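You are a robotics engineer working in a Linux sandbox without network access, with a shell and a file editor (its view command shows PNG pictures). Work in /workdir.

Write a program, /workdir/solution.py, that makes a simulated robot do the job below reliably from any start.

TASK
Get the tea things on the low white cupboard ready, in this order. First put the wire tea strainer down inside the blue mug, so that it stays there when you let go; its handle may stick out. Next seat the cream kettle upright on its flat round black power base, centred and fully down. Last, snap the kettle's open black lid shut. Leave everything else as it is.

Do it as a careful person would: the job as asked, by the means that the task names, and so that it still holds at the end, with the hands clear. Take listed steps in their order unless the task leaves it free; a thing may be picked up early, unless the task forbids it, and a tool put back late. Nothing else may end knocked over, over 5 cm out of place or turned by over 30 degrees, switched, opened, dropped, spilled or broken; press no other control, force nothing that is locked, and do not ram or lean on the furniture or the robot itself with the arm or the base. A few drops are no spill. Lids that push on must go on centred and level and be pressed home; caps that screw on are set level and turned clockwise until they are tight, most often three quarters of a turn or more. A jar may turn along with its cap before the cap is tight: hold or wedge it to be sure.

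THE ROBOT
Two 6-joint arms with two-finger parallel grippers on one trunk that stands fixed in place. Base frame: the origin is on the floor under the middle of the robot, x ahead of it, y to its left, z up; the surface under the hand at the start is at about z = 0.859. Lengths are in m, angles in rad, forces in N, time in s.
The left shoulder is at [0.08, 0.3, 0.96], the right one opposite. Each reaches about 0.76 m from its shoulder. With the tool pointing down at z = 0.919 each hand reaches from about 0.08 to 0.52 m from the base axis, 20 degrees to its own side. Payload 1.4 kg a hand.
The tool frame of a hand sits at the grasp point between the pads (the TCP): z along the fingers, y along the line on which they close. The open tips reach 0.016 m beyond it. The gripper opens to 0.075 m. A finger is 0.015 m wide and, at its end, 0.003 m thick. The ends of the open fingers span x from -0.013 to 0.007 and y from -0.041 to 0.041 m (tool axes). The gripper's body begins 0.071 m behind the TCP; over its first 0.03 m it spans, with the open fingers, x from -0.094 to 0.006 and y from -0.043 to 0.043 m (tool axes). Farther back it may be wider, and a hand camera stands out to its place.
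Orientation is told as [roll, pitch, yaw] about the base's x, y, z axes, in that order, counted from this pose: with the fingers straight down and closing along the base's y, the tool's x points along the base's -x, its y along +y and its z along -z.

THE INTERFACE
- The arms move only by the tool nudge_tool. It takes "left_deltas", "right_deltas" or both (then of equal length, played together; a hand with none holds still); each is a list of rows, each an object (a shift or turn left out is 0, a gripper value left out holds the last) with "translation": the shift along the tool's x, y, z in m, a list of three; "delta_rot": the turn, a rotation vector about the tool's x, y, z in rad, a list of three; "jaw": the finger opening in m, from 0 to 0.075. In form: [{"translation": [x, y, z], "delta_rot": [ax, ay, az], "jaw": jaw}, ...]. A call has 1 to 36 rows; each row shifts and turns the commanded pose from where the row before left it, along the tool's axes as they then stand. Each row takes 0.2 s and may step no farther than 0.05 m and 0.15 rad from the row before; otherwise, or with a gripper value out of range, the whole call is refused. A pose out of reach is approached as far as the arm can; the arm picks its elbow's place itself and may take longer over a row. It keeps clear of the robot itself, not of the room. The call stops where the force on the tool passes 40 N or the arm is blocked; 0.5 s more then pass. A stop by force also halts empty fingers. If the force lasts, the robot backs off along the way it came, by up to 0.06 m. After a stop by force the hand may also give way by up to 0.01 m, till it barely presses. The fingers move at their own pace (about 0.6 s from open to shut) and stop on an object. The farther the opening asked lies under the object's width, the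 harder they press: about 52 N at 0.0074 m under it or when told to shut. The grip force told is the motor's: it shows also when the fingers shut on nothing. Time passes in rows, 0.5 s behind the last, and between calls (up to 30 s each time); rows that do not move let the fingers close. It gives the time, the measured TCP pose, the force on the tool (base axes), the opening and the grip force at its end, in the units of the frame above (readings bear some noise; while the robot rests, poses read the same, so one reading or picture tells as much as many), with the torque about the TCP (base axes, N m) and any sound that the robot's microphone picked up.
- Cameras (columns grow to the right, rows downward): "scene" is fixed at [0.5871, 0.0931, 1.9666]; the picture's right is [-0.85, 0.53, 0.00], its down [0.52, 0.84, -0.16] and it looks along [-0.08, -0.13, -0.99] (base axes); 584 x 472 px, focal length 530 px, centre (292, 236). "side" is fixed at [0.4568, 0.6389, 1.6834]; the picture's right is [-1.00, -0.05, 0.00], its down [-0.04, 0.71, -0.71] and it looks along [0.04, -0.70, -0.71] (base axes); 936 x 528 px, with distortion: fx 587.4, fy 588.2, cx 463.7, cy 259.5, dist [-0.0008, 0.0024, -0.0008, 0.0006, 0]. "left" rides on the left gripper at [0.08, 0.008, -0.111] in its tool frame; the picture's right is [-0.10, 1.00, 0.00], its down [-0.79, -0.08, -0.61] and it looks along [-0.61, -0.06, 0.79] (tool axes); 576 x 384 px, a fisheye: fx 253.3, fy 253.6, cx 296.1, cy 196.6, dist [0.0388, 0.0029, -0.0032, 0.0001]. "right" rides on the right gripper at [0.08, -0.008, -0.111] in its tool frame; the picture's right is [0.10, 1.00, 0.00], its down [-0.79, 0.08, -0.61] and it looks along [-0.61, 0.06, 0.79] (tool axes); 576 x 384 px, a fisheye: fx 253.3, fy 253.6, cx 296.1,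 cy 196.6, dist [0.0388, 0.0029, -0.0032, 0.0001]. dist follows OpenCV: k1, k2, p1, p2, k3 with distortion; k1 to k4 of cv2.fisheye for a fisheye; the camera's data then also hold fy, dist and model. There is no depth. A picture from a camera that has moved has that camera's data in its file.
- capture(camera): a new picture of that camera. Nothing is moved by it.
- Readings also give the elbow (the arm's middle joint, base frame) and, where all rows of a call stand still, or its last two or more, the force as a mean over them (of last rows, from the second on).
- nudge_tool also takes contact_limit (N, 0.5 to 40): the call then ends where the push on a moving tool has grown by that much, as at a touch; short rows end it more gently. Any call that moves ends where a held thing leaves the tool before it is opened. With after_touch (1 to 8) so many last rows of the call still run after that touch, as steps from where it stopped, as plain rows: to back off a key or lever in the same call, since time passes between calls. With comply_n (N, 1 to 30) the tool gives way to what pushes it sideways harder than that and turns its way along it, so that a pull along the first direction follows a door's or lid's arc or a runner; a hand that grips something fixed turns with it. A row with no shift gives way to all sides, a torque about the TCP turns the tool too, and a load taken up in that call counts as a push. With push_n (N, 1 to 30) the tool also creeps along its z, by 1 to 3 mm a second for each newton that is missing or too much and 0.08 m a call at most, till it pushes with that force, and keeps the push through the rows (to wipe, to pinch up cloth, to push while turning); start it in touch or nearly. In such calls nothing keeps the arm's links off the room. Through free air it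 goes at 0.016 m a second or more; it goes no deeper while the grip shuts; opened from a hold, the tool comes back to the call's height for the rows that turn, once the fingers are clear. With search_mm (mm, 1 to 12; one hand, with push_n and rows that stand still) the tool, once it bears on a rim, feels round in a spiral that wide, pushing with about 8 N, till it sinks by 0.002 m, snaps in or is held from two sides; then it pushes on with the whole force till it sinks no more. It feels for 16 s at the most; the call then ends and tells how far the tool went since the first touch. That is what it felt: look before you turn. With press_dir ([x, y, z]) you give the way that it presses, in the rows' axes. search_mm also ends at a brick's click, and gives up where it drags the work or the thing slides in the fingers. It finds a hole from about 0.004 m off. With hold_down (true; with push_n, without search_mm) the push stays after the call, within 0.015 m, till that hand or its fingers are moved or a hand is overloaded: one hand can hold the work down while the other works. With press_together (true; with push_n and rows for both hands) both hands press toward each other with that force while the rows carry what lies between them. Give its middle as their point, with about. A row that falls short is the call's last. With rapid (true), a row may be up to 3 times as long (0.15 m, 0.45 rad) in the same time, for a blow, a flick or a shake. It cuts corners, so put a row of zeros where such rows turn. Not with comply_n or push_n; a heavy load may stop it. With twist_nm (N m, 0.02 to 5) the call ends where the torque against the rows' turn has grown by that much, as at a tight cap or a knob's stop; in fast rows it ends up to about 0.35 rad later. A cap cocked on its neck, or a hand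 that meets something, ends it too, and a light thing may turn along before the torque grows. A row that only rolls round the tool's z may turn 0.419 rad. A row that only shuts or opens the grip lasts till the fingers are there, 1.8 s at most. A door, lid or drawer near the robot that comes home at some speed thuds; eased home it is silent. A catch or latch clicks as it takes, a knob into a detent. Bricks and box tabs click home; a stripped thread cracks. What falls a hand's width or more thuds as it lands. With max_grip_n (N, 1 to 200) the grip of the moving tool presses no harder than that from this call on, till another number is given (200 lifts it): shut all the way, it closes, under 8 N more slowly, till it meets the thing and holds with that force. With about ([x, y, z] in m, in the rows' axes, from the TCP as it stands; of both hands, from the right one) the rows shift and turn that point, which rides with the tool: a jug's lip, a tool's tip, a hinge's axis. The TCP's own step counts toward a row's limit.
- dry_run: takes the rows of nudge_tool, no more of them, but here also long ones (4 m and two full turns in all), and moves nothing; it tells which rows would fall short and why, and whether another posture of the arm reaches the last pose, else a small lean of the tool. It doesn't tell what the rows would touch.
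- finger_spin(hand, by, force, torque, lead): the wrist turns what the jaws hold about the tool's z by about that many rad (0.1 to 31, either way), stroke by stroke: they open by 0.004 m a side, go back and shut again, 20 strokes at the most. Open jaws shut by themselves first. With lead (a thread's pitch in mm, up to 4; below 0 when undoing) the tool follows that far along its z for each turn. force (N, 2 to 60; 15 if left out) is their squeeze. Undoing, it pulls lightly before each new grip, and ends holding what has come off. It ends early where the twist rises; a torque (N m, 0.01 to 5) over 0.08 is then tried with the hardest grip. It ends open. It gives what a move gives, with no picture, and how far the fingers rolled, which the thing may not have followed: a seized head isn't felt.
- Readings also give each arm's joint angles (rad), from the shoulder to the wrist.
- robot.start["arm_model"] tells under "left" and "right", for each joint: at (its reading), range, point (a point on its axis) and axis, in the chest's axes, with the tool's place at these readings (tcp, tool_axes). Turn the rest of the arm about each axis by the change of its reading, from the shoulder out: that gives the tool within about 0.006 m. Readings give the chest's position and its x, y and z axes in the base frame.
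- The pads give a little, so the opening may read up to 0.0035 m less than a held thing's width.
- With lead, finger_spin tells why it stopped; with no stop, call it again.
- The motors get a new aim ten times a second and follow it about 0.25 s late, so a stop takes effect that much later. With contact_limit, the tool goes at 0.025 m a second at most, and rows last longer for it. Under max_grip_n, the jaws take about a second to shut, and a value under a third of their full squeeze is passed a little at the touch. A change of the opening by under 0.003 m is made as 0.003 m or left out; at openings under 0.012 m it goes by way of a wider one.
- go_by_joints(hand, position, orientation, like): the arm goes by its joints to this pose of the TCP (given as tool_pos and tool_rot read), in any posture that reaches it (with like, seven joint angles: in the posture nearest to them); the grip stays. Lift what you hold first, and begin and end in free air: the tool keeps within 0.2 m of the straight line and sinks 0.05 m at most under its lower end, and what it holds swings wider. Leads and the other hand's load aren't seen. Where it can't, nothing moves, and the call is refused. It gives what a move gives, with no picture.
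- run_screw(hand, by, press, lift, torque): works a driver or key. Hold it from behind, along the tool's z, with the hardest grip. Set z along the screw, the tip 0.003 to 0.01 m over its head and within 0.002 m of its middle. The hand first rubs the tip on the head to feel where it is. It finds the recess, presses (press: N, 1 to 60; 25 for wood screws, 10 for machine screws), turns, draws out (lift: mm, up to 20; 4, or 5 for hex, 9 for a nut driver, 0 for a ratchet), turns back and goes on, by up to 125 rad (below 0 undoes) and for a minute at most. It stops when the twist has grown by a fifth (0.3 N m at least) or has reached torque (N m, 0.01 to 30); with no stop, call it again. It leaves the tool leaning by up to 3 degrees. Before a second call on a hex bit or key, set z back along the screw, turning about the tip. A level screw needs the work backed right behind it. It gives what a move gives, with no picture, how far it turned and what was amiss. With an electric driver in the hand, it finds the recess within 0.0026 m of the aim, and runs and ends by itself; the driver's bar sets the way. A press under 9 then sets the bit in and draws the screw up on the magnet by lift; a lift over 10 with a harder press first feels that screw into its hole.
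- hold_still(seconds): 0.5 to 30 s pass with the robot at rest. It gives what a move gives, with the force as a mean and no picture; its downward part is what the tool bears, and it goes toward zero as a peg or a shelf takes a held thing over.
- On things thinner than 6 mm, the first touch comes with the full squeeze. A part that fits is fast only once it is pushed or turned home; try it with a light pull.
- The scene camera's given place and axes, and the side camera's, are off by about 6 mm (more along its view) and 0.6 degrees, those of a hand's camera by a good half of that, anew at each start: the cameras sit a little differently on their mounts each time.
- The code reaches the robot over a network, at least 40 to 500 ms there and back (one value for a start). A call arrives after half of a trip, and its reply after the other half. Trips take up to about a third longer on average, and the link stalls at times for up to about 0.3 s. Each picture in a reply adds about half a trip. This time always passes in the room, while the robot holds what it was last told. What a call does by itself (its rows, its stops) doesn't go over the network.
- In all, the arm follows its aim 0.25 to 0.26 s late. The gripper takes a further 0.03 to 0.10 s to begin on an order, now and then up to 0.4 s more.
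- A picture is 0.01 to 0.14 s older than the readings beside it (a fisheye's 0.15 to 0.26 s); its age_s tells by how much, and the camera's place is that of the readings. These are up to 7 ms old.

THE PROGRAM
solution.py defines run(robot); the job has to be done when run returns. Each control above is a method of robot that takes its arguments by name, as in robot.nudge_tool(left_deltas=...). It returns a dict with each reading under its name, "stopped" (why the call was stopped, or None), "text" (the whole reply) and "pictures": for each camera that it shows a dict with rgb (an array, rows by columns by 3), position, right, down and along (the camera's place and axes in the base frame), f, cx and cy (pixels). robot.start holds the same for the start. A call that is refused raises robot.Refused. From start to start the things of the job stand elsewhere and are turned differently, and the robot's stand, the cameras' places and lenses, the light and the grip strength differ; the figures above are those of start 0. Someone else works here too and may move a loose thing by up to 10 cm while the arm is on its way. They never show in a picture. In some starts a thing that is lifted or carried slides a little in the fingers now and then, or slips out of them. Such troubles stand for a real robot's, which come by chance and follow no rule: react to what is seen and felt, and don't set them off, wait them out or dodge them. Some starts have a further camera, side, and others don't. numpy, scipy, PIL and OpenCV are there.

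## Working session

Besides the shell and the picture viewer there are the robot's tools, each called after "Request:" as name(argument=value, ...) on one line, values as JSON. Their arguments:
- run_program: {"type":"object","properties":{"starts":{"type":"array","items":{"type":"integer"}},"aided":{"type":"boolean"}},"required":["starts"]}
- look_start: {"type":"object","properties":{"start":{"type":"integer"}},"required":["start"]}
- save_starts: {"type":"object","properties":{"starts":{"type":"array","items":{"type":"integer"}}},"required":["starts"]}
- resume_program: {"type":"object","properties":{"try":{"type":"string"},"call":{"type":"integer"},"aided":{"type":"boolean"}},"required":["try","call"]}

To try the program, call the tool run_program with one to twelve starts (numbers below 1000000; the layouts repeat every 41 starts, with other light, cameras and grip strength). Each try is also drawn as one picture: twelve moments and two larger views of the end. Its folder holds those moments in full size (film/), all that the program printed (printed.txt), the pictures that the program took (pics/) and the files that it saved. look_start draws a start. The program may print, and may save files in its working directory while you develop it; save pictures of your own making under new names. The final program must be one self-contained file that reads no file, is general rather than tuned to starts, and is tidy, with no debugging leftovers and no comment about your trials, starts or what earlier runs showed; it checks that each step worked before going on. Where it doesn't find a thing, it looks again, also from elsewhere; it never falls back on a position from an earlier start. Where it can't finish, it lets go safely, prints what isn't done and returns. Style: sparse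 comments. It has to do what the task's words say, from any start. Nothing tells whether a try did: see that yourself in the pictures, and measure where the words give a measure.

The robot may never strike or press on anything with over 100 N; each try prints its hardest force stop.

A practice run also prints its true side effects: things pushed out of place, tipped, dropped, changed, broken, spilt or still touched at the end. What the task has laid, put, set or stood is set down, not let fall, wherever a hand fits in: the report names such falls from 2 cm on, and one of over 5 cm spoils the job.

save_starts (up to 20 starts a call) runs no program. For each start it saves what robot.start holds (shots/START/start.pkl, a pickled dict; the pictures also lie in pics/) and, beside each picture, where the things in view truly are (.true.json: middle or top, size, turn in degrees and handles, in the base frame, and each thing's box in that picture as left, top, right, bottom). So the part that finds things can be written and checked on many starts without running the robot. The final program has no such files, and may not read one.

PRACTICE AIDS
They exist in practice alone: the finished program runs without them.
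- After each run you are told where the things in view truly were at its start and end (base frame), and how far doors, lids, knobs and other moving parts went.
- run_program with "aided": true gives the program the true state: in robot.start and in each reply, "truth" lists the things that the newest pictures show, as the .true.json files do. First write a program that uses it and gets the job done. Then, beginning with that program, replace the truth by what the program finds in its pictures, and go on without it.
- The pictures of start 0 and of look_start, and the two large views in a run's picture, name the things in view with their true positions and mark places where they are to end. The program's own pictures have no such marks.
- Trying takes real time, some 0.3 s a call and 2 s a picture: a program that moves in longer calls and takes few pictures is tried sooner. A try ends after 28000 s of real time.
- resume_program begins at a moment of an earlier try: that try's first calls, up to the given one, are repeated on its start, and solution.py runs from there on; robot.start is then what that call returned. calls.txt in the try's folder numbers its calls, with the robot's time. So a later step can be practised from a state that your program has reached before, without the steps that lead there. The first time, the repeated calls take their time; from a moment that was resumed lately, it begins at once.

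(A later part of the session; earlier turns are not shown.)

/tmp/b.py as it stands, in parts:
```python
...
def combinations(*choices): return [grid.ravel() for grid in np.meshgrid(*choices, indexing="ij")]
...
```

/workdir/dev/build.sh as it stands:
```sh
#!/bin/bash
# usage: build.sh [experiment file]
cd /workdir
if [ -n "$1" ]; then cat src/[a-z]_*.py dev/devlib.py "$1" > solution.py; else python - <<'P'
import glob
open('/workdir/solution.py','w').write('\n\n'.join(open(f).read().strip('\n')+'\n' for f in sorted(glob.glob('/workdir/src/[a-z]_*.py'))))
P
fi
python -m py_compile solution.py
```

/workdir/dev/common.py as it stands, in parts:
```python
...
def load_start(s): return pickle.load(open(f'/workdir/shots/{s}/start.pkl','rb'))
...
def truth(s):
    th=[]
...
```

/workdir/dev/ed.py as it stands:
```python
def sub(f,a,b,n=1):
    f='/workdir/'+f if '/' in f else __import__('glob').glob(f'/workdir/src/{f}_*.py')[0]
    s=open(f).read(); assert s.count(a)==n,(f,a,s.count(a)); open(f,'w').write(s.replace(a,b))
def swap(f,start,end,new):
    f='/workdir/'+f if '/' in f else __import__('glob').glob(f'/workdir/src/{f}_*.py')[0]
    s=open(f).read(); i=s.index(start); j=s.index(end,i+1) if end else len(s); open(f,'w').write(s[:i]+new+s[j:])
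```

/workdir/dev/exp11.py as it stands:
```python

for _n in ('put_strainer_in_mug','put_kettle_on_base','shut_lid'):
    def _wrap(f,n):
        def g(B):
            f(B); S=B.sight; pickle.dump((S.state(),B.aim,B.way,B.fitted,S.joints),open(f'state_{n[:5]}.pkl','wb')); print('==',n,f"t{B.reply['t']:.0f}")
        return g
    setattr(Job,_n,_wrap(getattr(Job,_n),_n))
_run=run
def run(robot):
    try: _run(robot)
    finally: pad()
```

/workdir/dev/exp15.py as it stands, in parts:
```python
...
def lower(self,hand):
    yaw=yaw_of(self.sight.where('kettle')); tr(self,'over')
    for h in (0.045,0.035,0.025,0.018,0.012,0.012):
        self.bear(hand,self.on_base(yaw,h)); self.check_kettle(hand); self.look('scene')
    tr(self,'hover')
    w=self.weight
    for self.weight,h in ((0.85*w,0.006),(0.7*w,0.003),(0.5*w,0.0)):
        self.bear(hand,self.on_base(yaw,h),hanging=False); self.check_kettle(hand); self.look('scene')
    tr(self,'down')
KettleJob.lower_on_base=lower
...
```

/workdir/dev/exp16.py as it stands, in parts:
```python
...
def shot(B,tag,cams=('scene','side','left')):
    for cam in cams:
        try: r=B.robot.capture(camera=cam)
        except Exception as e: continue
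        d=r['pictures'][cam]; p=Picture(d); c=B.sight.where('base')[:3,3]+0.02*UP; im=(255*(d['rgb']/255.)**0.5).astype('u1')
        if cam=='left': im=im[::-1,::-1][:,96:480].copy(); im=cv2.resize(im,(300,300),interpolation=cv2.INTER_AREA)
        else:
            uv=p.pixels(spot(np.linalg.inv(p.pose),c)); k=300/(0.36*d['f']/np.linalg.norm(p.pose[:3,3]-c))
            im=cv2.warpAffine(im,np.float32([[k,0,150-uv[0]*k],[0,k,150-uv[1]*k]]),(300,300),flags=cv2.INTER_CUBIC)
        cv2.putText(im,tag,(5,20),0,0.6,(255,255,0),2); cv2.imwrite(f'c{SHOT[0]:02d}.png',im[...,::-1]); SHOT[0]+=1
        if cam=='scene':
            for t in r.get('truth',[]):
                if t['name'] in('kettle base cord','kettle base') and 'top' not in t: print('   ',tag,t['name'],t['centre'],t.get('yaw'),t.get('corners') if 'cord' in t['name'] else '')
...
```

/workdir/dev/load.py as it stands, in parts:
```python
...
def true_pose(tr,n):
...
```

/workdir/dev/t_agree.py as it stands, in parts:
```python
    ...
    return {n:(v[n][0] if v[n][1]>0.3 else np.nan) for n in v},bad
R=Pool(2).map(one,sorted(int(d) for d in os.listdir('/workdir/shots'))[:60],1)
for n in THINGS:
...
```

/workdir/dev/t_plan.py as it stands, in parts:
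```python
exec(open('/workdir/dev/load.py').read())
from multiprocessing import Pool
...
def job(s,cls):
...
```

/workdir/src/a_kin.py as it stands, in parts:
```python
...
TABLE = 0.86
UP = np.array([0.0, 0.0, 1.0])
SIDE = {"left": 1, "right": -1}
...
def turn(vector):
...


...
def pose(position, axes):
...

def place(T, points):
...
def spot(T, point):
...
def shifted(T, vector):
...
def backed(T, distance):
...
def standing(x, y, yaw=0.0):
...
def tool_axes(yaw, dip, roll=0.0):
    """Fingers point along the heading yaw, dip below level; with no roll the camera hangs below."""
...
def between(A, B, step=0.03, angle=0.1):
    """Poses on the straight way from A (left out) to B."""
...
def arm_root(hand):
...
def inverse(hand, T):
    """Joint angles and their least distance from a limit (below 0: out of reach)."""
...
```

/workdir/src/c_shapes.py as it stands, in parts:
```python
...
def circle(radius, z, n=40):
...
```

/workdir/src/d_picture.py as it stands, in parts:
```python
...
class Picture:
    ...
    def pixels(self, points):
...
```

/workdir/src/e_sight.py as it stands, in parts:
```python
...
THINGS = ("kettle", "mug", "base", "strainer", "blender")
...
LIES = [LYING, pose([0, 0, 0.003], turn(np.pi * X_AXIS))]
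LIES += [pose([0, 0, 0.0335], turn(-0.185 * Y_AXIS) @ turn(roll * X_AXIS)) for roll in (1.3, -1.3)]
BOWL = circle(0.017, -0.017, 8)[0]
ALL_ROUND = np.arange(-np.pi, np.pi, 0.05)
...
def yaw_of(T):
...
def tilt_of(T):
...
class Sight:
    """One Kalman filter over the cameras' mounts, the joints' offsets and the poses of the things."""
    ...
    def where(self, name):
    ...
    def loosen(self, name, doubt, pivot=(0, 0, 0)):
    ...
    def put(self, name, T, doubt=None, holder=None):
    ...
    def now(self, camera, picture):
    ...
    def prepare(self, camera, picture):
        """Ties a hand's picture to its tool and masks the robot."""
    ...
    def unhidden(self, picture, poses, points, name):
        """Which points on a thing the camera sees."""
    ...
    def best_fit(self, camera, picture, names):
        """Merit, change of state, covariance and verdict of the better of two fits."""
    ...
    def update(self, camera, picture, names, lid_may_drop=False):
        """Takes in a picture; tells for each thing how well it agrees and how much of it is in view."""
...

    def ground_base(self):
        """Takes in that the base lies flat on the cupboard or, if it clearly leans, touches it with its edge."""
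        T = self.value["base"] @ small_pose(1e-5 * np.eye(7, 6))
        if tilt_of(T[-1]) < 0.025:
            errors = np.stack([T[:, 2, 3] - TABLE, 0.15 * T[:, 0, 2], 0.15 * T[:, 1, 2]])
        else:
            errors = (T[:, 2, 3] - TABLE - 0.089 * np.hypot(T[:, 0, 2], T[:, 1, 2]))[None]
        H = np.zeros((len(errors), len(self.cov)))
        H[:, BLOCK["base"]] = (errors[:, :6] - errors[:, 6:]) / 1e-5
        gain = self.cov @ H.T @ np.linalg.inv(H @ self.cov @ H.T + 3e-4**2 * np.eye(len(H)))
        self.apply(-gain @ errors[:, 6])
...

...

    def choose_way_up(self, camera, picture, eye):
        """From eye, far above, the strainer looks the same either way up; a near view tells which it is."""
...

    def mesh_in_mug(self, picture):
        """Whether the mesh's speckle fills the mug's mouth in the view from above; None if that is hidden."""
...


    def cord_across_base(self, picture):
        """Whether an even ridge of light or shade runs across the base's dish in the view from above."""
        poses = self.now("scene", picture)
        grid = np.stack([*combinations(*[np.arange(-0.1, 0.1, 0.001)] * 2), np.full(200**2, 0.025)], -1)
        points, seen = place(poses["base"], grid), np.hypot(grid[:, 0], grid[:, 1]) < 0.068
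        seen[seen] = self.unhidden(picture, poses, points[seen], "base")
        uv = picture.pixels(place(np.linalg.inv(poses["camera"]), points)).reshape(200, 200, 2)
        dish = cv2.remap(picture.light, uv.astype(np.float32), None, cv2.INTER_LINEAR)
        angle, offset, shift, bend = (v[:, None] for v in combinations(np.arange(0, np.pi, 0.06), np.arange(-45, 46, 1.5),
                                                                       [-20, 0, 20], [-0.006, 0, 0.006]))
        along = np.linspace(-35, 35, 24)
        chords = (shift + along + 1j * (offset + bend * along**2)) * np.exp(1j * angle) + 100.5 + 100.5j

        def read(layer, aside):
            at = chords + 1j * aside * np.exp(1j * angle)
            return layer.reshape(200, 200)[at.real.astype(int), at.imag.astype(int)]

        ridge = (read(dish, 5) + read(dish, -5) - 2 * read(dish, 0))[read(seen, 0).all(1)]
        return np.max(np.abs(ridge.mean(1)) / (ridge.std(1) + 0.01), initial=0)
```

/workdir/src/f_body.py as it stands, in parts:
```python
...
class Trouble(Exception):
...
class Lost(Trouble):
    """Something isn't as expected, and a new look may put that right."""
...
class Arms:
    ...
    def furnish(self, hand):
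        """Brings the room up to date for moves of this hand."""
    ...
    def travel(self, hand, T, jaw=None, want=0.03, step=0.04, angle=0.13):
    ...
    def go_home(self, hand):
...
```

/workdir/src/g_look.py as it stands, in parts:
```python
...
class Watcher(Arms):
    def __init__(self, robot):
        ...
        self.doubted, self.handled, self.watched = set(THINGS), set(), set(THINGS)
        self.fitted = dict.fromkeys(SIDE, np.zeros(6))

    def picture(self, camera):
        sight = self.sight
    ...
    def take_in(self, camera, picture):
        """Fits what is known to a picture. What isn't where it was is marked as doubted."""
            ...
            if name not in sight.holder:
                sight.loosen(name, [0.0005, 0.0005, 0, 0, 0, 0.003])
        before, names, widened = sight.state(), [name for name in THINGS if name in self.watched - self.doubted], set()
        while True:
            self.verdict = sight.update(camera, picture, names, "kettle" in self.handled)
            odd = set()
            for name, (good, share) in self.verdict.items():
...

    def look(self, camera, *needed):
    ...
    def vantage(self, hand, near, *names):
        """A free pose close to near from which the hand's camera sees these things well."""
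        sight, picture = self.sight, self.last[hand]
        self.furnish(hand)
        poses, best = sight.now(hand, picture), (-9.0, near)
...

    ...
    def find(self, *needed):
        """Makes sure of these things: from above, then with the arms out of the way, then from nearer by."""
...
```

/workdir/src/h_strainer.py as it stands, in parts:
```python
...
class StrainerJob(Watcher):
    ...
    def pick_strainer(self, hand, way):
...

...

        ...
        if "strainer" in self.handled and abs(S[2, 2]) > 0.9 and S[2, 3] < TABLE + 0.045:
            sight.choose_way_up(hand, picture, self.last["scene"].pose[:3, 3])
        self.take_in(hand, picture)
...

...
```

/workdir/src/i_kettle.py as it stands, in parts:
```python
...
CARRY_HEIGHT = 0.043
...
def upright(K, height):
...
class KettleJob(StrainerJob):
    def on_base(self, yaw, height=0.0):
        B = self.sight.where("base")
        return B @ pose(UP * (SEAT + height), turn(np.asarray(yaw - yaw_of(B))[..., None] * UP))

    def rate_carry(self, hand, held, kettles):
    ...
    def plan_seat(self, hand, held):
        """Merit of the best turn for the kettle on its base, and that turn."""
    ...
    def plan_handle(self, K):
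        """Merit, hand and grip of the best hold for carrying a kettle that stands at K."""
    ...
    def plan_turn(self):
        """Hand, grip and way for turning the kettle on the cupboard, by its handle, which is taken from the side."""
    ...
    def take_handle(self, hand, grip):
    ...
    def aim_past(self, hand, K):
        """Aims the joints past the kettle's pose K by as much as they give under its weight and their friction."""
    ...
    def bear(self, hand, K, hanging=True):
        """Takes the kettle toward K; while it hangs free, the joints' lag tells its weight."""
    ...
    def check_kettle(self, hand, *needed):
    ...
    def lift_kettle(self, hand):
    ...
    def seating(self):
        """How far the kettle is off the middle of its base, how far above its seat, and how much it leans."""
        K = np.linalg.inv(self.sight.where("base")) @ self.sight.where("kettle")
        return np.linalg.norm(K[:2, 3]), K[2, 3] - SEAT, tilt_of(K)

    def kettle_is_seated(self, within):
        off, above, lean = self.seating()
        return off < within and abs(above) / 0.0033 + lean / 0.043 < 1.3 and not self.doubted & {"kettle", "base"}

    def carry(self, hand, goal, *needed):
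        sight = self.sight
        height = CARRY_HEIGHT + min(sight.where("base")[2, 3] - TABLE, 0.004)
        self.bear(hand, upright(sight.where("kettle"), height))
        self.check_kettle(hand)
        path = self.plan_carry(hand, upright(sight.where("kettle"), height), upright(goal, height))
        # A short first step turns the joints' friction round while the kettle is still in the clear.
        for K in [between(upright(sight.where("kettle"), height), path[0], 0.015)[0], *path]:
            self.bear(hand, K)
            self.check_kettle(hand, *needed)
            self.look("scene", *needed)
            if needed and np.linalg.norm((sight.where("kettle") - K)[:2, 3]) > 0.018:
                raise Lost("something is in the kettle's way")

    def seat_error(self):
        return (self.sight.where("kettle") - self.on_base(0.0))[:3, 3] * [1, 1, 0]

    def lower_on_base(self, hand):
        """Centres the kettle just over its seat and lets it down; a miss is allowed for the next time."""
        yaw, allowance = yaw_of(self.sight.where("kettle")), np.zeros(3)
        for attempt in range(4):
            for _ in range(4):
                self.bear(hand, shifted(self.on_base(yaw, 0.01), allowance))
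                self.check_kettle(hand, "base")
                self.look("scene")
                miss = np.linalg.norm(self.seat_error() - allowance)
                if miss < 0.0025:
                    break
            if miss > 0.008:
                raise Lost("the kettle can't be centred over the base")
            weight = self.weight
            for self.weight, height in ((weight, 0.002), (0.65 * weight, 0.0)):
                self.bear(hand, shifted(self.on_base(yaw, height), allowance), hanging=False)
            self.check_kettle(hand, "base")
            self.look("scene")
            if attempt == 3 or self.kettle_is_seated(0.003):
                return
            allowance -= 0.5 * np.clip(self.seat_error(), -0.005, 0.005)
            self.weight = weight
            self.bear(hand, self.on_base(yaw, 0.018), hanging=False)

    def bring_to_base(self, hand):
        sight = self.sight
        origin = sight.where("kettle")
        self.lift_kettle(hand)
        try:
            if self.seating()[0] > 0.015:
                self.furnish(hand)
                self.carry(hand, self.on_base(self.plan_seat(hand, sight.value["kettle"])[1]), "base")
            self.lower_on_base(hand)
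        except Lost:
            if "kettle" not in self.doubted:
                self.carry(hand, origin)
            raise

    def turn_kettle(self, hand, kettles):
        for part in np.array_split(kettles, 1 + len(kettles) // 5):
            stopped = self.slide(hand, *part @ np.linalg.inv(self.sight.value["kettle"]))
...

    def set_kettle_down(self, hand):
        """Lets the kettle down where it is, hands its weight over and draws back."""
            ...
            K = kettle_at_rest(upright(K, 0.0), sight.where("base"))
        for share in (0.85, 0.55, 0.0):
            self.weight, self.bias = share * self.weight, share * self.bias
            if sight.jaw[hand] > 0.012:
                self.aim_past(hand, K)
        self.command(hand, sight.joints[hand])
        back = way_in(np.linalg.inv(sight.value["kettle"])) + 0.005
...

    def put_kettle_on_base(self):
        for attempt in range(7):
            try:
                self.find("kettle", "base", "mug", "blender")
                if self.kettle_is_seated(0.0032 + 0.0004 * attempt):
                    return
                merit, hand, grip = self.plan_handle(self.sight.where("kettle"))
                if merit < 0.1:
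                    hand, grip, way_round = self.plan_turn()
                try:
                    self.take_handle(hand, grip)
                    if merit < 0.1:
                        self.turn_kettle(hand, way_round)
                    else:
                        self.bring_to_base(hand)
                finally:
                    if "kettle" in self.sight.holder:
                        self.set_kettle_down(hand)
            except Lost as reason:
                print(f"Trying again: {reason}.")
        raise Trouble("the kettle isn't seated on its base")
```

```bash
cd /workdir; export OMP_NUM_THREADS=1; python - <<'P'
import sys; sys.path.insert(0,'dev')
from ed import *
swap('e','    def cord_across_base',None,'''    def cord_across_base(self, picture):
        """Whether an even ridge of light or shade runs across the base's dish in the view from above."""
        poses = self.now("scene", picture)
        grid = np.stack(np.meshgrid(*[np.arange(-100, 100)] * 2, [25]), -1).reshape(-1, 3) / 1000
        points, seen = place(poses["base"], grid), np.hypot(grid[:, 0], grid[:, 1]) < 0.068
        seen[seen] = self.unhidden(picture, poses, points[seen], "base")
        uv = picture.pixels(place(np.linalg.inv(poses["camera"]), points)).reshape(200, 200, 2)
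        dish = cv2.remap(picture.light, uv.astype(np.float32), None, cv2.INTER_LINEAR)
        angle, offset, shift, bend = (v[:, None] for v in combinations(np.arange(0, np.pi, 0.06), np.arange(-45, 46, 1.5),
                                                                       [-20, 0, 20], [-0.007, 0, 0.007]))
        along = np.linspace(-28, 28, 24)

        def read(layer, aside):
            at = np.complex64((shift + along + 1j * (offset + aside + bend * along**2)) * np.exp(1j * angle) + 100 + 100j)
            return cv2.remap(layer, at.real.copy(), at.imag.copy(), cv2.INTER_LINEAR)

        ridge = read(dish, 5) + read(dish, -5) - 2 * read(dish, 0)
        ridge = ridge[read(np.float32(seen).reshape(200, 200), 0).min(1) > 0.99]
        return bool(np.any(np.abs(ridge.mean(1)) > 1.55 * (ridge.std(1) + 0.06)))
''')
swap('e','    def choose_way_up','    def mesh_in_mug','''    def choose_lie(self, camera, picture, eye, name, lies, doubt=None):
        """From eye, far above, a thing looks the same in all these lies; a near view tells which it is."""
        T, fits = self.value[name], []
        for lie in lies:
            x, y, _ = T[:3, 3] + (eye - T[:3, 3]) * (TABLE + lie[2, 3] - T[2, 3]) / (eye[2] - T[2, 3])
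            self.put(name, standing(x, y, yaw_of(T)) @ lie, doubt)
            fits.append((self.best_fit(camera, picture, THINGS)[0], self.value[name]))
        self.put(name, max(fits, key=lambda f: f[0])[1], doubt)

''')
sub('h','sight.choose_way_up(hand, picture, self.last["scene"].pose[:3, 3])','sight.choose_lie(hand, picture, self.last["scene"].pose[:3, 3], "strainer", LIES[:2])')
sub('e','BOWL = circle','''PROPPED = [pose(0.089 * np.sin(lean) * UP, turn(lean * axis)) for lean in (0.12, 0.24) for axis in circle(1, 0, 8)[0]]
BOWL = circle''')
sub('e','''    def ground_base(self):''','''    def base_leans(self):
        return tilt_of(self.value["base"]) > 0.05

    def ground_base(self):''')
sub('g','''                sight.loosen(name, [0.0005, 0.0005, 0, 0, 0, 0.003])
''','''                sight.loosen(name, [0.0005, 0.0005, 0, 0, 0, 0.003])
        if self.base_rocks:
            sight.loosen("base", [0.001, 0.001, 0.002, 0.02, 0.02, 0])
            sight.ground_base()
''')
sub('e','''    def base_leans(self):
        return tilt_of(self.value["base"]) > 0.05

''','')
sub('g','''        self.fitted = dict.fromkeys(SIDE, np.zeros(6))
''','''        self.fitted = dict.fromkeys(SIDE, np.zeros(6))
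        self.base_rocks = self.cord_on_base = False
''')
sub('i','''        off, above, lean = self.seating()
        return off < within and abs(above) / 0.0033 + lean / 0.043 < 1.3 and not self.doubted & {"kettle", "base"}
''','''        off, above, lean = self.seating()
        leeway = 3.5 if self.cord_on_base else 2 if self.base_rocks else 1
        down = abs(above) / 0.0033 + lean / 0.043 < 1.3 * leeway
        return off < within + 0.003 * (leeway > 1) and down and not self.doubted & {"kettle", "base"}

    def base_has_moved(self):
        return "base" in self.doubted or np.linalg.norm((self.sight.where("base") - self.base_was)[:2, 3]) > 0.018

    def check_base(self):
        self.look("scene")
        if self.base_has_moved():
            raise Lost("the base has moved")

    def size_up_base(self, hand):
        """A base that has shifted may have ridden up on its cord; a near view tells how it leans."""
        sight = self.sight
        away = sight.where("base")[:3, 3] - arm_root(hand)
        near = backed(pose(sight.where("base")[:3, 3], tool_axes(np.arctan2(away[1], away[0]), 0.7)), 0.3)
        self.travel(hand, self.vantage(hand, near, "base"))
        picture = self.picture(hand)
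        sight.choose_lie(hand, picture, self.last["scene"].pose[:3, 3], "base", [np.eye(4), *PROPPED],
                         [0.008, 0.008, 0.004, 0.05, 0.05, 0.001])
        self.take_in(hand, picture)
        sight.ground_base()
        self.go_home(hand)
        self.look("scene", "base")
        self.base_was, self.base_rocks = sight.where("base"), tilt_of(sight.where("base")) > 0.06
''')
sub('i','''    def carry(self, hand, goal, *needed):
        sight = self.sight
        height = CARRY_HEIGHT + min(sight.where("base")[2, 3] - TABLE, 0.004)
        self.bear(hand, upright(sight.where("kettle"), height))
''','''    def carry(self, hand, goal, outward):
        sight = self.sight
        lean = tilt_of(sight.where("base"))
        height = CARRY_HEIGHT + 0.18 * (lean if self.base_rocks else min(lean, 0.025)) + 0.032 * self.cord_on_base
        self.bear(hand, upright(sight.where("kettle"), height))
''')
sub('i','''            self.check_kettle(hand, *needed)
            self.look("scene", *needed)
            if needed and np.linalg.norm((sight.where("kettle") - K)[:2, 3]) > 0.018:
                raise Lost("something is in the kettle's way")
''','''            self.check_kettle(hand)
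            if outward:
                self.check_base()
                if np.linalg.norm((sight.where("kettle") - K)[:2, 3]) > 0.018:
                    raise Lost("something is in the kettle's way")
''')
swap('i','    def lower_on_base','    def turn_kettle','''    def lower_on_base(self, hand):
        """Centres the kettle just over its seat and lets it down; a miss is allowed for the next time."""
        yaw, allowance = yaw_of(self.sight.where("kettle")), np.zeros(3)
        hover = 0.028 if self.cord_on_base else 0.01
        for K in between(self.sight.where("kettle"), self.on_base(yaw, hover), 0.025, 0.08)[:-1]:
            self.bear(hand, K)
        for attempt in range(4):
            for _ in range(4):
                self.bear(hand, shifted(self.on_base(yaw, hover), allowance))
                self.check_kettle(hand, "base")
                self.look("scene")
                miss = np.linalg.norm(self.seat_error() - allowance)
                if miss < 0.0025:
                    break
            if miss > 0.008:
                raise Lost("the kettle can't be centred over the base")
            weight = self.weight
            for height in np.linspace(hover - 0.008, 0.002, round(hover / 0.01)):
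                self.bear(hand, shifted(self.on_base(yaw, height), allowance), hanging=False)
            for self.weight in weight * np.array([0.65, 0.4][:1 + self.base_rocks]):
                self.bear(hand, shifted(self.on_base(yaw), allowance), hanging=False)
                self.check_kettle(hand, "base")
                self.look("scene")
            if attempt == 3 or self.kettle_is_seated(0.003):
                return
            allowance -= 0.5 * np.clip(self.seat_error(), -0.005, 0.005)
            self.weight = weight
            self.bear(hand, self.on_base(yaw, hover + 0.008), hanging=False)

    def bring_to_base(self, hand):
        sight = self.sight
        origin = sight.where("kettle")
        self.check_base()
        self.lift_kettle(hand)
        try:
            if self.seating()[0] > 0.015:
                self.furnish(hand)
                self.carry(hand, self.on_base(self.plan_seat(hand, sight.value["kettle"])[1]), outward=True)
            self.lower_on_base(hand)
        except Lost:
            if "kettle" not in self.doubted:
                self.carry(hand, origin, outward=False)
            raise

''')
sub('i','''        K = np.linalg.inv(self.sight.where("base")) @ self.sight.where("kettle")
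        return np.linalg.norm(K[:2, 3])''','''        K = np.linalg.inv(self.sight.where("base")) @ self.sight.where("kettle")
        return np.linalg.norm(K[:2, 3])''')
sub('i','''        return (self.sight.where("kettle") - self.on_base(0.0))[:3, 3] * [1, 1, 0]
''','''        B = self.sight.where("base")
        return B[:3, :2] @ spot(np.linalg.inv(B), self.sight.where("kettle")[:3, 3])[:2]
''')
sub('i','''        for share in (0.85, 0.55, 0.0):
            self.weight, self.bias = share * self.weight, share * self.bias
            if sight.jaw[hand] > 0.012:
                self.aim_past(hand, K)
''','''        way_down = [(T, 1.0) for T in between(sight.where("kettle"), K, 0.018, 0.1)[:-1]]
        for T, share in way_down + [(K, 0.85), (K, 0.55), (K, 0.0)]:
            self.weight, self.bias = share * self.weight, share * self.bias
            if sight.jaw[hand] > 0.012:
                self.aim_past(hand, T)
''')
swap('i','    def put_kettle_on_base',None,'''    def put_kettle_on_base(self):
        sight, hand = self.sight, None
        self.find("base")
        self.base_was, self.cord_on_base = sight.where("base"), sight.cord_across_base(self.last["scene"])
        if self.cord_on_base:
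            print("The base's cord lies across it, so the kettle may not go fully down.")
        for attempt in range(8):
            try:
                self.find("kettle", "base", "mug", "blender")
                if self.kettle_is_seated(0.0032 + 0.0004 * attempt):
                    return
                if hand and self.base_has_moved():
                    self.size_up_base(hand)
                merit, hand, grip = self.plan_handle(sight.where("kettle"))
                if merit < 0.1:
                    hand, grip, way_round = self.plan_turn()
                try:
                    self.take_handle(hand, grip)
                    if merit < 0.1:
                        self.turn_kettle(hand, way_round)
                    else:
                        self.bring_to_base(hand)
                finally:
                    if "kettle" in sight.holder:
                        self.set_kettle_down(hand)
            except Lost as reason:
                print(f"Trying again: {reason}.")
        raise Trouble("the kettle isn't seated on its base")
''')
P
cat > /tmp/a.py <<'P'
exec(open('/workdir/dev/load.py').read())
out=[]
for s in sorted(int(d) for d in os.listdir('/workdir/shots')):
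    st=load_start(s); tr=truth(s)
    if 'base' not in tr: continue
    S=Sight(); S.read(st); p=Picture(st['pictures']['scene']); S.prepare('scene',p)
    for n in THINGS:
        if n in tr: S.put(n,true_pose(tr,n))
    S.update('scene',p,THINGS); t=time.time()
    if S.cord_across_base(p): out.append(s)
print(out,time.time()-t)
P
python /tmp/a.py; cat dev/t_plan.py
```

```text
[5, 23, 32, 38, 866, 884, 893, 899, 907, 925, 934, 940] 0.36324357986450195
exec(open('/workdir/dev/load.py').read())
from multiprocessing import Pool
class Fake:
    def __init__(s,st): s.start=st
def job(s,cls):
    B=cls(Fake(load_start(s))); tr=truth(s)
    for n in tr: B.sight.put(n,true_pose(tr,n))
    for h in SIDE: B.sight.joints[h]=inverse(h,HOME[h])[0]
    B.doubted=set(); return B
def one(s):
    B=job(s,StrainerJob); S=B.sight.where('strainer'); t=time.time(); m,h,w=B.plan_pick(S); o=f'{s:2d} yaw{np.degrees(yaw_of(S)):4.0f} m{m:.2f}'
    if h: o+=f' {h[0]} {w[:3].round(2)}'
    if m<0.35:
        m,h,w=max([(m,h,w) for h in SIDE for m,w in B.pinches(S,h,[0,np.pi])[:1]],key=lambda o:o[0]); T,held=pinch(S,*w); B.sight.joints[h]=inverse(h,T)[0]; m2,T2=B.plan_lay(h,held)
        o+=f' TURN {m:.2f} {h[0]} {w.round(2)} {m2:.2f} {(T2@held)[:2,3].round(2)} {yaw_of(T2@held):.1f}'
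    return o+f' {time.time()-t:.0f}s'
if __name__=='__main__':
    R=Pool(2).map(one,list(map(int,sys.argv[1:])) or range(40),1)
    for a,b in zip(R[::2],R[1::2]): print(a.ljust(50),b)
```

```bash
cd /workdir; export OMP_NUM_THREADS=1; python - <<'P'
import sys; sys.path.insert(0,'dev')
from ed import *
swap('i','    def base_has_moved','    def size_up_base','''    def base_from_above(self):
        poses = self.sight.now("scene", self.last["scene"])
        return (np.linalg.inv(poses["camera"]) @ poses["base"])[:2, 3]

    def base_has_moved(self):
        return "base" in self.doubted or np.linalg.norm(self.base_from_above() - self.base_was) > 0.018

''')
sub('i','self.base_was, self.base_rocks = sight.where("base"),','self.base_was, self.base_rocks = self.base_from_above(),')
sub('i','self.base_was, self.cord_on_base = sight.where("base"),','self.base_was, self.cord_on_base = self.base_from_above(),')
sub('i','''            if outward:
                self.check_base()
                if np.linalg.norm((sight.where("kettle") - K)[:2, 3]) > 0.018:
                    raise Lost("something is in the kettle's way")
''','''            self.look("scene")
            if outward and self.base_has_moved():
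                raise Lost("the base has moved")
            if outward and np.linalg.norm((sight.where("kettle") - K)[:2, 3]) > 0.018:
                raise Lost("something is in the kettle's way")
''')
sub('i','''        self.check_base()
        self.lift_kettle(hand)
''','''        self.look("scene")
        if self.base_has_moved():
            raise Lost("the base has moved")
        self.lift_kettle(hand)
''')
sub('g','sight, picture = self.sight, self.last[hand]\n        self.furnish','sight, picture = self.sight, self.last.get(hand) or self.picture(hand)\n        self.furnish')
P
cat > /tmp/a.py <<'P'
exec(open('/workdir/dev/t_plan.py').read().split('def one')[0])
for s in range(40):
    B=job(s,Job)
    if 'kettle' not in B.sight.value or 'base' not in B.sight.value: continue
    m,h,g=B.plan_handle(B.sight.where('kettle'))
    if m>0.3: continue
    o=f'{s} m{m:.2f} yaw{np.degrees(yaw_of(B.sight.where("kettle"))):.0f}'
    if m<0.1:
        try:
            h,g,ks=B.plan_turn(); T=ks[-1]@g
            o+=f' {h} to {np.degrees(yaw_of(ks[-1])):.0f} q{inverse(h,T)[0].round(2)} back {inverse(h,backed(T,0.05))[0].round(2)} next {B.plan_handle(ks[-1])[0]:.2f}'
        except Trouble as e: o+=str(e)
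    print(o)
P
python /tmp/a.py
```

```text
15 m-1.00 yaw-4 left to 116 q[-0.81  0.24  2.1   0.02  1.29 -0.77] back [-0.95  0.27  1.93  0.64  1.36 -1.27] next 1.00
18 m-1.00 yaw11 left to 123 q[-0.85  0.06  2.22 -0.02  1.25 -0.67] back [-1.01  0.08  2.07  0.56  1.35 -1.13] next 1.00
```

```bash
cd /workdir; dev/build.sh dev/exp11.py
```

```text
(no output)
```

Request:
run_program(starts=[24,30,5,23,38,32])

```text
start 24: the program ran to its end; ended at 530 s after 314 calls; force stops 0; side effects: none; picture: runs/040_start24/film.png
truly, at the start (base frame, m): tea strainer middle [0.431, -0.247, 0.884], turned -85.0 degrees; mug top [0.587, -0.232, 0.867], turned 86.0 degrees; kettle middle [0.471, -0.067, 0.958], turned 162.0 degrees; kettle base top [0.653, -0.004, 0.881], turned 127.0 degrees; kettle lid middle [0.45, -0.061, 1.116], turned to 81.8 degrees (shut 0.0, open 82.0); blender speed dial middle [0.477, -0.39, 0.945], turned to 0.0 degrees (shut 0.0, open 120.0); right cupboard door middle [0.367, -0.344, 0.67], turned to 0.0 degrees (shut 0.0, open 108.0); kettle switch middle [0.479, 0.032, 0.882], turned to 0.0 degrees (shut 0.0, open 14.0); blender middle [0.57, -0.39, 0.935], turned -90.0 degrees; left cupboard door middle [0.367, 0.104, 0.67], turned to 0.0 degrees (shut 0.0, open 108.0); mug middle [0.588, -0.214, 0.907], turned 86.0 degrees; blender drive middle [0.57, -0.39, 1.006], turned to 0.0 degrees (shut 0.0, open 180.0); blender jug middle [0.57, -0.415, 1.113], turned -90.0 degrees; kettle base middle [0.653, -0.005, 0.876], turned 127.0 degrees; blender lid middle [0.57, -0.39, 1.222], turned -90.0 degrees
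truly, at the end (base frame, m): tea strainer middle [0.605, -0.228, 0.951], turned -164.0 degrees; mug top [0.586, -0.233, 0.867], turned 85.0 degrees; kettle middle [0.665, 0.015, 0.977], turned 154.0 degrees; kettle base top [0.699, 0.001, 0.882], turned 165.0 degrees; kettle lid middle [0.686, 0.007, 1.079], turned to -0.0 degrees (shut 0.0, open 82.0); blender speed dial middle [0.477, -0.39, 0.945], turned to 0.0 degrees (shut 0.0, open 120.0); blender jug middle [0.57, -0.415, 1.113], turned -90.0 degrees; blender drive middle [0.57, -0.39, 1.006], turned to 0.0 degrees (shut 0.0, open 180.0); blender lid middle [0.57, -0.39, 1.222], turned -90.0 degrees; blender middle [0.57, -0.39, 0.935], turned -90.0 degrees; mug middle [0.588, -0.215, 0.907], turned 85.0 degrees; right cupboard door middle [0.367, -0.344, 0.67], turned to 0.0 degrees (shut 0.0, open 108.0)
truly, parts that move: kettle lid turns from 0 (shut) to 82 (open) degrees: 81.8 at the start, -0 to 81.9 on the way, -0 at the end; blender speed dial turns from 0 (shut) to 120 (open) degrees: 0 at the start, 0 to 0 on the way, 0 at the end; right cupboard door turns from 0 (shut) to 108 (open) degrees: 0 at the start, 0 to 0 on the way, 0 at the end; kettle switch turns from 0 (shut) to 14 (open) degrees: 0 at the start, 0 to 0 on the way, 0 at the end; left cupboard door turns from 0 (shut) to 108 (open) degrees: 0 at the start, 0 to 0 on the way, 0 at the end; blender drive turns from 0 (shut) to 180 (open) degrees: 0 at the start, 0 to 0 on the way, 0 at the end
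                                                                                                                                                                                                                                                                                                                                                                                                                                                                                                                                                                                                                                                                                                                                                                                                                                                                                                                                                                                                                                                                                                                                                                                                                                                                                                                                                                                                                                                                                                                                                                                                                                                                                                                                                                                                                                                                                                                                                                                                                                                                                                                                                                                                                                                                                                                                                                                                                                                                                                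                                                                                                  .

start 30: the program ran to its end; ended at 410 s after 299 calls; force stops 0; side effects: kettle base was pushed out of place; picture: runs/040_start30/film.png
truly, at the start (base frame, m): tea strainer middle [0.458, -0.153, 0.884], turned 94.0 degrees; mug top [0.637, -0.141, 0.867], turned 70.0 degrees; kettle middle [0.524, 0.046, 0.958], turned -171.0 degrees; kettle base top [0.707, 0.12, 0.881], turned 119.0 degrees; kettle lid middle [0.503, 0.042, 1.116], turned to 81.8 degrees (shut 0.0, open 82.0); blender speed dial middle [0.527, -0.29, 0.945], turned to 0.0 degrees (shut 0.0, open 120.0); kettle switch middle [0.485, 0.137, 0.882], turned to 0.0 degrees (shut 0.0, open 14.0); right cupboard door middle [0.417, -0.244, 0.67], turned to 0.0 degrees (shut 0.0, open 108.0); blender middle [0.62, -0.29, 0.935], turned -90.0 degrees; left cupboard door middle [0.417, 0.204, 0.67], turned to 0.0 degrees (shut 0.0, open 108.0); mug middle [0.643, -0.124, 0.907], turned 70.0 degrees; blender jug middle [0.62, -0.315, 1.113], turned -90.0 degrees; kettle base middle [0.707, 0.12, 0.876], turned 119.0 degrees; blender lid middle [0.62, -0.29, 1.222], turned -90.0 degrees; blender cord middle [0.812, -0.19, 0.889]; kettle base cord middle [0.779, 0.091, 0.892]
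truly, at the end (base frame, m): tea strainer middle [0.651, -0.143, 0.954], turned 174.0 degrees; mug top [0.637, -0.142, 0.867], turned 70.0 degrees; kettle middle [0.737, 0.127, 0.977], turned 169.0 degrees; kettle base top [0.771, 0.11, 0.882], turned 155.0 degrees; kettle lid middle [0.71, 0.139, 1.134], turned to 82.0 degrees (shut 0.0, open 82.0); blender speed dial middle [0.527, -0.29, 0.945], turned to 0.0 degrees (shut 0.0, open 120.0); blender jug middle [0.62, -0.315, 1.113], turned -90.0 degrees; blender lid middle [0.62, -0.29, 1.222], turned -90.0 degrees; blender middle [0.62, -0.29, 0.935], turned -90.0 degrees
truly, parts that move: kettle lid turns from 0 (shut) to 82 (open) degrees: 81.8 at the start, 81.7 to 82 on the way, 82 at the end; blender speed dial turns from 0 (shut) to 120 (open) degrees: 0 at the start, 0 to 0 on the way, 0 at the end; kettle switch turns from 0 (shut) to 14 (open) degrees: 0 at the start, 0 to 0 on the way, 0 at the end; right cupboard door turns from 0 (shut) to 108 (open) degrees: 0 at the start, 0 to 0 on the way, 0 at the end; left cupboard door turns from 0 (shut) to 108 (open) degrees: 0 at the start, 0 to 0 on the way, 0 at the end
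                                                                                                                                                                                                                                                                                                                                                                                                                                                                                                                                                                                                                                                                                                                                                                                                                                                                                                                                                                                                                                                                                                                                                                                                                                                                                                                                                                                                                                                                                                                                                                                                                                                                                                                                                                                                                                                                                                                                                                                                                                                                                                                                                                                                                                                                                                                                                                                                                                                                                                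                                                                                                  .

start 5: the program ran to its end; ended at 315 s after 178 calls; force stops 0; side effects: none; picture: runs/040_start5/film.png
truly, at the start (base frame, m): tea strainer middle [0.506, -0.146, 0.884], turned 0.0 degrees; mug top [0.684, -0.056, 0.867], turned -83.0 degrees; kettle middle [0.519, 0.07, 0.958], turned -180.0 degrees; kettle base top [0.717, 0.209, 0.877], turned 82.0 degrees; kettle lid middle [0.497, 0.069, 1.116], turned to 81.9 degrees (shut 0.0, open 82.0); kettle switch middle [0.495, 0.167, 0.882], turned to -0.0 degrees (shut 0.0, open 14.0); blender speed dial middle [0.477, -0.29, 0.945], turned to 0.0 degrees (shut 0.0, open 120.0); right cupboard door middle [0.367, -0.244, 0.67], turned to 0.0 degrees (shut 0.0, open 108.0); left cupboard door middle [0.367, 0.204, 0.67], turned to 0.0 degrees (shut 0.0, open 108.0); blender middle [0.57, -0.29, 0.935], turned -90.0 degrees; blender drive middle [0.57, -0.29, 1.006], turned to 0.0 degrees (shut 0.0, open 180.0); kettle base middle [0.717, 0.209, 0.871], turned 82.0 degrees; blender jug middle [0.57, -0.315, 1.113], turned -90.0 degrees; kettle base cord middle [0.749, 0.198, 0.909]; blender lid middle [0.57, -0.29, 1.222], turned -90.0 degrees; mug middle [0.686, -0.074, 0.907], turned -83.0 degrees
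truly, at the end (base frame, m): tea strainer middle [0.707, -0.046, 0.952], turned -154.0 degrees; mug top [0.692, -0.054, 0.867], turned -92.0 degrees; kettle middle [0.685, 0.208, 0.978], turned 171.0 degrees; kettle base top [0.718, 0.209, 0.877], turned 82.0 degrees; kettle lid middle [0.707, 0.197, 1.08], turned to -0.0 degrees (shut 0.0, open 82.0); blender speed dial middle [0.477, -0.29, 0.945], turned to 0.0 degrees (shut 0.0, open 120.0); blender jug middle [0.57, -0.315, 1.113], turned -90.0 degrees; blender lid middle [0.57, -0.29, 1.222], turned -90.0 degrees; blender drive middle [0.57, -0.29, 1.006], turned to 0.0 degrees (shut 0.0, open 180.0); blender middle [0.57, -0.29, 0.935], turned -90.0 degrees; kettle switch middle [0.68, 0.312, 0.909], turned to 0.0 degrees (shut 0.0, open 14.0)
truly, parts that move: kettle lid turns from 0 (shut) to 82 (open) degrees: 81.9 at the start, -0 to 82 on the way, -0 at the end; kettle switch turns from 0 (shut) to 14 (open) degrees: -0 at the start, -0 to -0 on the way, 0 at the end; blender speed dial turns from 0 (shut) to 120 (open) degrees: 0 at the start, 0 to 0 on the way, 0 at the end; right cupboard door turns from 0 (shut) to 108 (open) degrees: 0 at the start, 0 to 0 on the way, 0 at the end; left cupboard door turns from 0 (shut) to 108 (open) degrees: 0 at the start, 0 to 0 on the way, 0 at the end; blender drive turns from 0 (shut) to 180 (open) degrees: 0 at the start, 0 to 0 on the way, 0 at the end
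                                                                                                                                                                                                                                                                                                                                                                                                                                                                                                                                                                                                                                                                                                                                                                                                                                                                                                                                                                                                                                                                                                                                                                                                                                                                                                                                                                                                                                                                                                                                                                                                                                                                                                                                                                                                                                                                                                                                                                                                                                                                                                                                                                                                                                                                                                                                                                                                                                                                                                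                                                                                                  .

start 23: the program ran to its end; ended at 240 s after 146 calls; force stops 0; side effects: none; picture: runs/040_start23/film.png
truly, at the start (base frame, m): tea strainer middle [0.421, -0.218, 0.884], turned -90.0 degrees; mug top [0.556, -0.17, 0.867], turned 173.0 degrees; kettle middle [0.518, 0.019, 0.958], turned -180.0 degrees; kettle base top [0.675, 0.131, 0.877], turned 84.0 degrees; kettle lid middle [0.496, 0.019, 1.116], turned to 82.0 degrees (shut 0.0, open 82.0); blender speed dial middle [0.477, -0.34, 0.945], turned to 0.0 degrees (shut 0.0, open 120.0); kettle switch middle [0.493, 0.116, 0.882], turned to 0.0 degrees (shut 0.0, open 14.0); right cupboard door middle [0.367, -0.294, 0.67], turned to 0.0 degrees (shut 0.0, open 108.0); left cupboard door middle [0.367, 0.154, 0.67], turned to 0.0 degrees (shut 0.0, open 108.0); blender middle [0.57, -0.34, 0.935], turned -90.0 degrees; mug middle [0.538, -0.168, 0.907], turned 173.0 degrees; blender drive middle [0.57, -0.34, 1.006], turned to 0.0 degrees (shut 0.0, open 180.0); kettle base middle [0.675, 0.131, 0.871], turned 84.0 degrees; blender jug middle [0.57, -0.365, 1.113], turned -90.0 degrees; kettle base cord middle [0.72, 0.134, 0.91]; blender lid middle [0.57, -0.34, 1.222], turned -90.0 degrees
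truly, at the end (base frame, m): tea strainer middle [0.573, -0.161, 0.952], turned -148.0 degrees; mug top [0.558, -0.17, 0.867], turned 172.0 degrees; kettle middle [0.642, 0.13, 0.978], turned 162.0 degrees; kettle base top [0.671, 0.131, 0.877], turned 83.0 degrees; kettle lid middle [0.665, 0.115, 1.079], turned to -0.0 degrees (shut 0.0, open 82.0); blender speed dial middle [0.477, -0.34, 0.945], turned to 0.0 degrees (shut 0.0, open 120.0); blender jug middle [0.57, -0.365, 1.113], turned -90.0 degrees; blender lid middle [0.57, -0.34, 1.222], turned -90.0 degrees; blender drive middle [0.57, -0.34, 1.006], turned to 0.0 degrees (shut 0.0, open 180.0); blender middle [0.57, -0.34, 0.935], turned -90.0 degrees; mug middle [0.54, -0.168, 0.907], turned 172.0 degrees; kettle switch middle [0.651, 0.233, 0.909], turned to 0.0 degrees (shut 0.0, open 14.0)
truly, parts that move: kettle lid turns from 0 (shut) to 82 (open) degrees: 82 at the start, -0 to 82 on the way, -0 at the end; blender speed dial turns from 0 (shut) to 120 (open) degrees: 0 at the start, 0 to 0 on the way, 0 at the end; kettle switch turns from 0 (shut) to 14 (open) degrees: 0 at the start, 0 to 0 on the way, 0 at the end; right cupboard door turns from 0 (shut) to 108 (open) degrees: 0 at the start, 0 to 0 on the way, 0 at the end; left cupboard door turns from 0 (shut) to 108 (open) degrees: 0 at the start, 0 to 0 on the way, 0 at the end; blender drive turns from 0 (shut) to 180 (open) degrees: 0 at the start, 0 to 0 on the way, 0 at the end
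                                                                                                                                                                                                                                                                                                                                                                                                                                                                                                                                                                                                                                                                                                                                                                                                                                                                                                                                                                                                                                                                                                                                                                                                                                                                                                                                                                                                                                                                                                                                                                                                                                                                                                                                                                                                                                                                                                                                                                                                                                                                                                                                                                                                                                                                                                                                                                                                                                                                                                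                                                                                                  .

start 38: the program ran to its end; ended at 203 s after 159 calls; force stops 0; side effects: none; picture: runs/040_start38/film.png
truly, at the start (base frame, m): tea strainer middle [0.44, -0.13, 0.884], turned -90.0 degrees; mug top [0.69, -0.094, 0.867], turned -173.0 degrees; kettle middle [0.519, 0.07, 0.958], turned -180.0 degrees; kettle base top [0.727, 0.262, 0.877], turned 80.0 degrees; kettle lid middle [0.497, 0.069, 1.116], turned to 81.9 degrees (shut 0.0, open 82.0); kettle switch middle [0.495, 0.167, 0.882], turned to -0.0 degrees (shut 0.0, open 14.0); blender speed dial middle [0.477, -0.29, 0.945], turned to 0.0 degrees (shut 0.0, open 120.0); right cupboard door middle [0.367, -0.244, 0.67], turned to 0.0 degrees (shut 0.0, open 108.0); left cupboard door middle [0.367, 0.204, 0.67], turned to 0.0 degrees (shut 0.0, open 108.0); blender middle [0.57, -0.29, 0.935], turned -90.0 degrees; blender jug middle [0.57, -0.315, 1.113], turned -90.0 degrees; kettle base middle [0.727, 0.262, 0.871], turned 80.0 degrees; kettle base cord middle [0.754, 0.21, 0.914]; blender lid middle [0.57, -0.29, 1.222], turned -90.0 degrees; mug middle [0.672, -0.096, 0.907], turned -173.0 degrees
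truly, at the end (base frame, m): tea strainer middle [0.695, -0.071, 0.945], turned -107.0 degrees; mug top [0.69, -0.093, 0.867], turned -173.0 degrees; kettle middle [0.703, 0.274, 0.98], turned 176.0 degrees; kettle base top [0.726, 0.262, 0.877], turned 80.0 degrees; kettle lid middle [0.734, 0.28, 1.08], turned to -0.0 degrees (shut 0.0, open 82.0); blender speed dial middle [0.477, -0.29, 0.945], turned to 0.0 degrees (shut 0.0, open 120.0); blender jug middle [0.57, -0.315, 1.113], turned -90.0 degrees; blender lid middle [0.57, -0.29, 1.222], turned -90.0 degrees; blender middle [0.57, -0.29, 0.935], turned -90.0 degrees
truly, parts that move: kettle lid turns from 0 (shut) to 82 (open) degrees: 81.9 at the start, -0 to 81.9 on the way, -0 at the end; kettle switch turns from 0 (shut) to 14 (open) degrees: -0 at the start, -0 to -0 on the way, -0 at the end; blender speed dial turns from 0 (shut) to 120 (open) degrees: 0 at the start, 0 to 0 on the way, 0 at the end; right cupboard door turns from 0 (shut) to 108 (open) degrees: 0 at the start, 0 to 0 on the way, 0 at the end; left cupboard door turns from 0 (shut) to 108 (open) degrees: 0 at the start, 0 to 0 on the way, 0 at the end
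                                                                                                                                                                                                                                                                                                                                                                                                                                                                                                                                                                                                                                                                                                                                                                                                                                                                                                                                                                                                                                                                                                                                                                                                                                                                                                                                                                                                                                                                                                                                                                                                                                                                                                                                                                                                                                                                                                                                                                                                                                                                                                                                                                                                                                                                                                                                                                                                                                                                                                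                                                                                                  .

start 32: the program ran to its end; ended at 290 s after 192 calls; force stops 0; side effects: none; picture: runs/040_start32/film.png
truly, at the start (base frame, m): tea strainer middle [0.471, -0.217, 0.884], turned 90.0 degrees; mug top [0.619, -0.198, 0.867], turned 2.0 degrees; kettle middle [0.569, -0.03, 0.958], turned -180.0 degrees; kettle base top [0.767, 0.109, 0.877], turned 91.0 degrees; kettle lid middle [0.547, -0.031, 1.116], turned to 81.9 degrees (shut 0.0, open 82.0); blender speed dial middle [0.527, -0.39, 0.945], turned to 0.0 degrees (shut 0.0, open 120.0); right cupboard door middle [0.417, -0.344, 0.67], turned to 0.0 degrees (shut 0.0, open 108.0); blender middle [0.62, -0.39, 0.935], turned -90.0 degrees; mug middle [0.637, -0.197, 0.907], turned 2.0 degrees; kettle switch middle [0.545, 0.067, 0.882], turned to -0.0 degrees (shut 0.0, open 14.0); left cupboard door middle [0.417, 0.104, 0.67], turned to 0.0 degrees (shut 0.0, open 108.0); blender jug middle [0.62, -0.415, 1.113], turned -90.0 degrees; blender lid middle [0.62, -0.39, 1.222], turned -90.0 degrees; blender cord middle [0.812, -0.29, 0.889]; kettle base middle [0.767, 0.109, 0.872], turned 91.0 degrees; kettle base cord middle [0.783, 0.08, 0.906]
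truly, at the end (base frame, m): tea strainer middle [0.635, -0.198, 0.953], turned -161.0 degrees; mug top [0.621, -0.202, 0.867], turned 6.0 degrees; kettle middle [0.745, 0.122, 0.979], turned 164.0 degrees; kettle base top [0.772, 0.108, 0.877], turned 91.0 degrees; kettle lid middle [0.773, 0.121, 1.08], turned to -0.0 degrees (shut 0.0, open 82.0); blender speed dial middle [0.527, -0.39, 0.945], turned to 0.0 degrees (shut 0.0, open 120.0); blender jug middle [0.62, -0.415, 1.113], turned -90.0 degrees; blender lid middle [0.62, -0.39, 1.222], turned -90.0 degrees; blender middle [0.62, -0.39, 0.935], turned -90.0 degrees
truly, parts that move: kettle lid turns from 0 (shut) to 82 (open) degrees: 81.9 at the start, -0 to 81.9 on the way, -0 at the end; blender speed dial turns from 0 (shut) to 120 (open) degrees: 0 at the start, 0 to 0 on the way, 0 at the end; right cupboard door turns from 0 (shut) to 108 (open) degrees: 0 at the start, 0 to 0 on the way, 0 at the end; kettle switch turns from 0 (shut) to 14 (open) degrees: -0 at the start, -0 to -0 on the way, 0 at the end; left cupboard door turns from 0 (shut) to 108 (open) degrees: 0 at the start, 0 to 0 on the way, 0 at the end
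                                                                                                                                                                                                                                                                                                                                                                                                                                                                                                                                                                                                                                                                                                                                                                                                                                                                                                                                                                                                                                                                                                                                                                                                                                                                                                                                                                                                                                                                                                                                                                                                                                                                                                                                                                                                                                                                                                                                                                                                                                                                                                                                                                                                                                                                                                                                                                                                                                                                                                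                                                                                                  .
```

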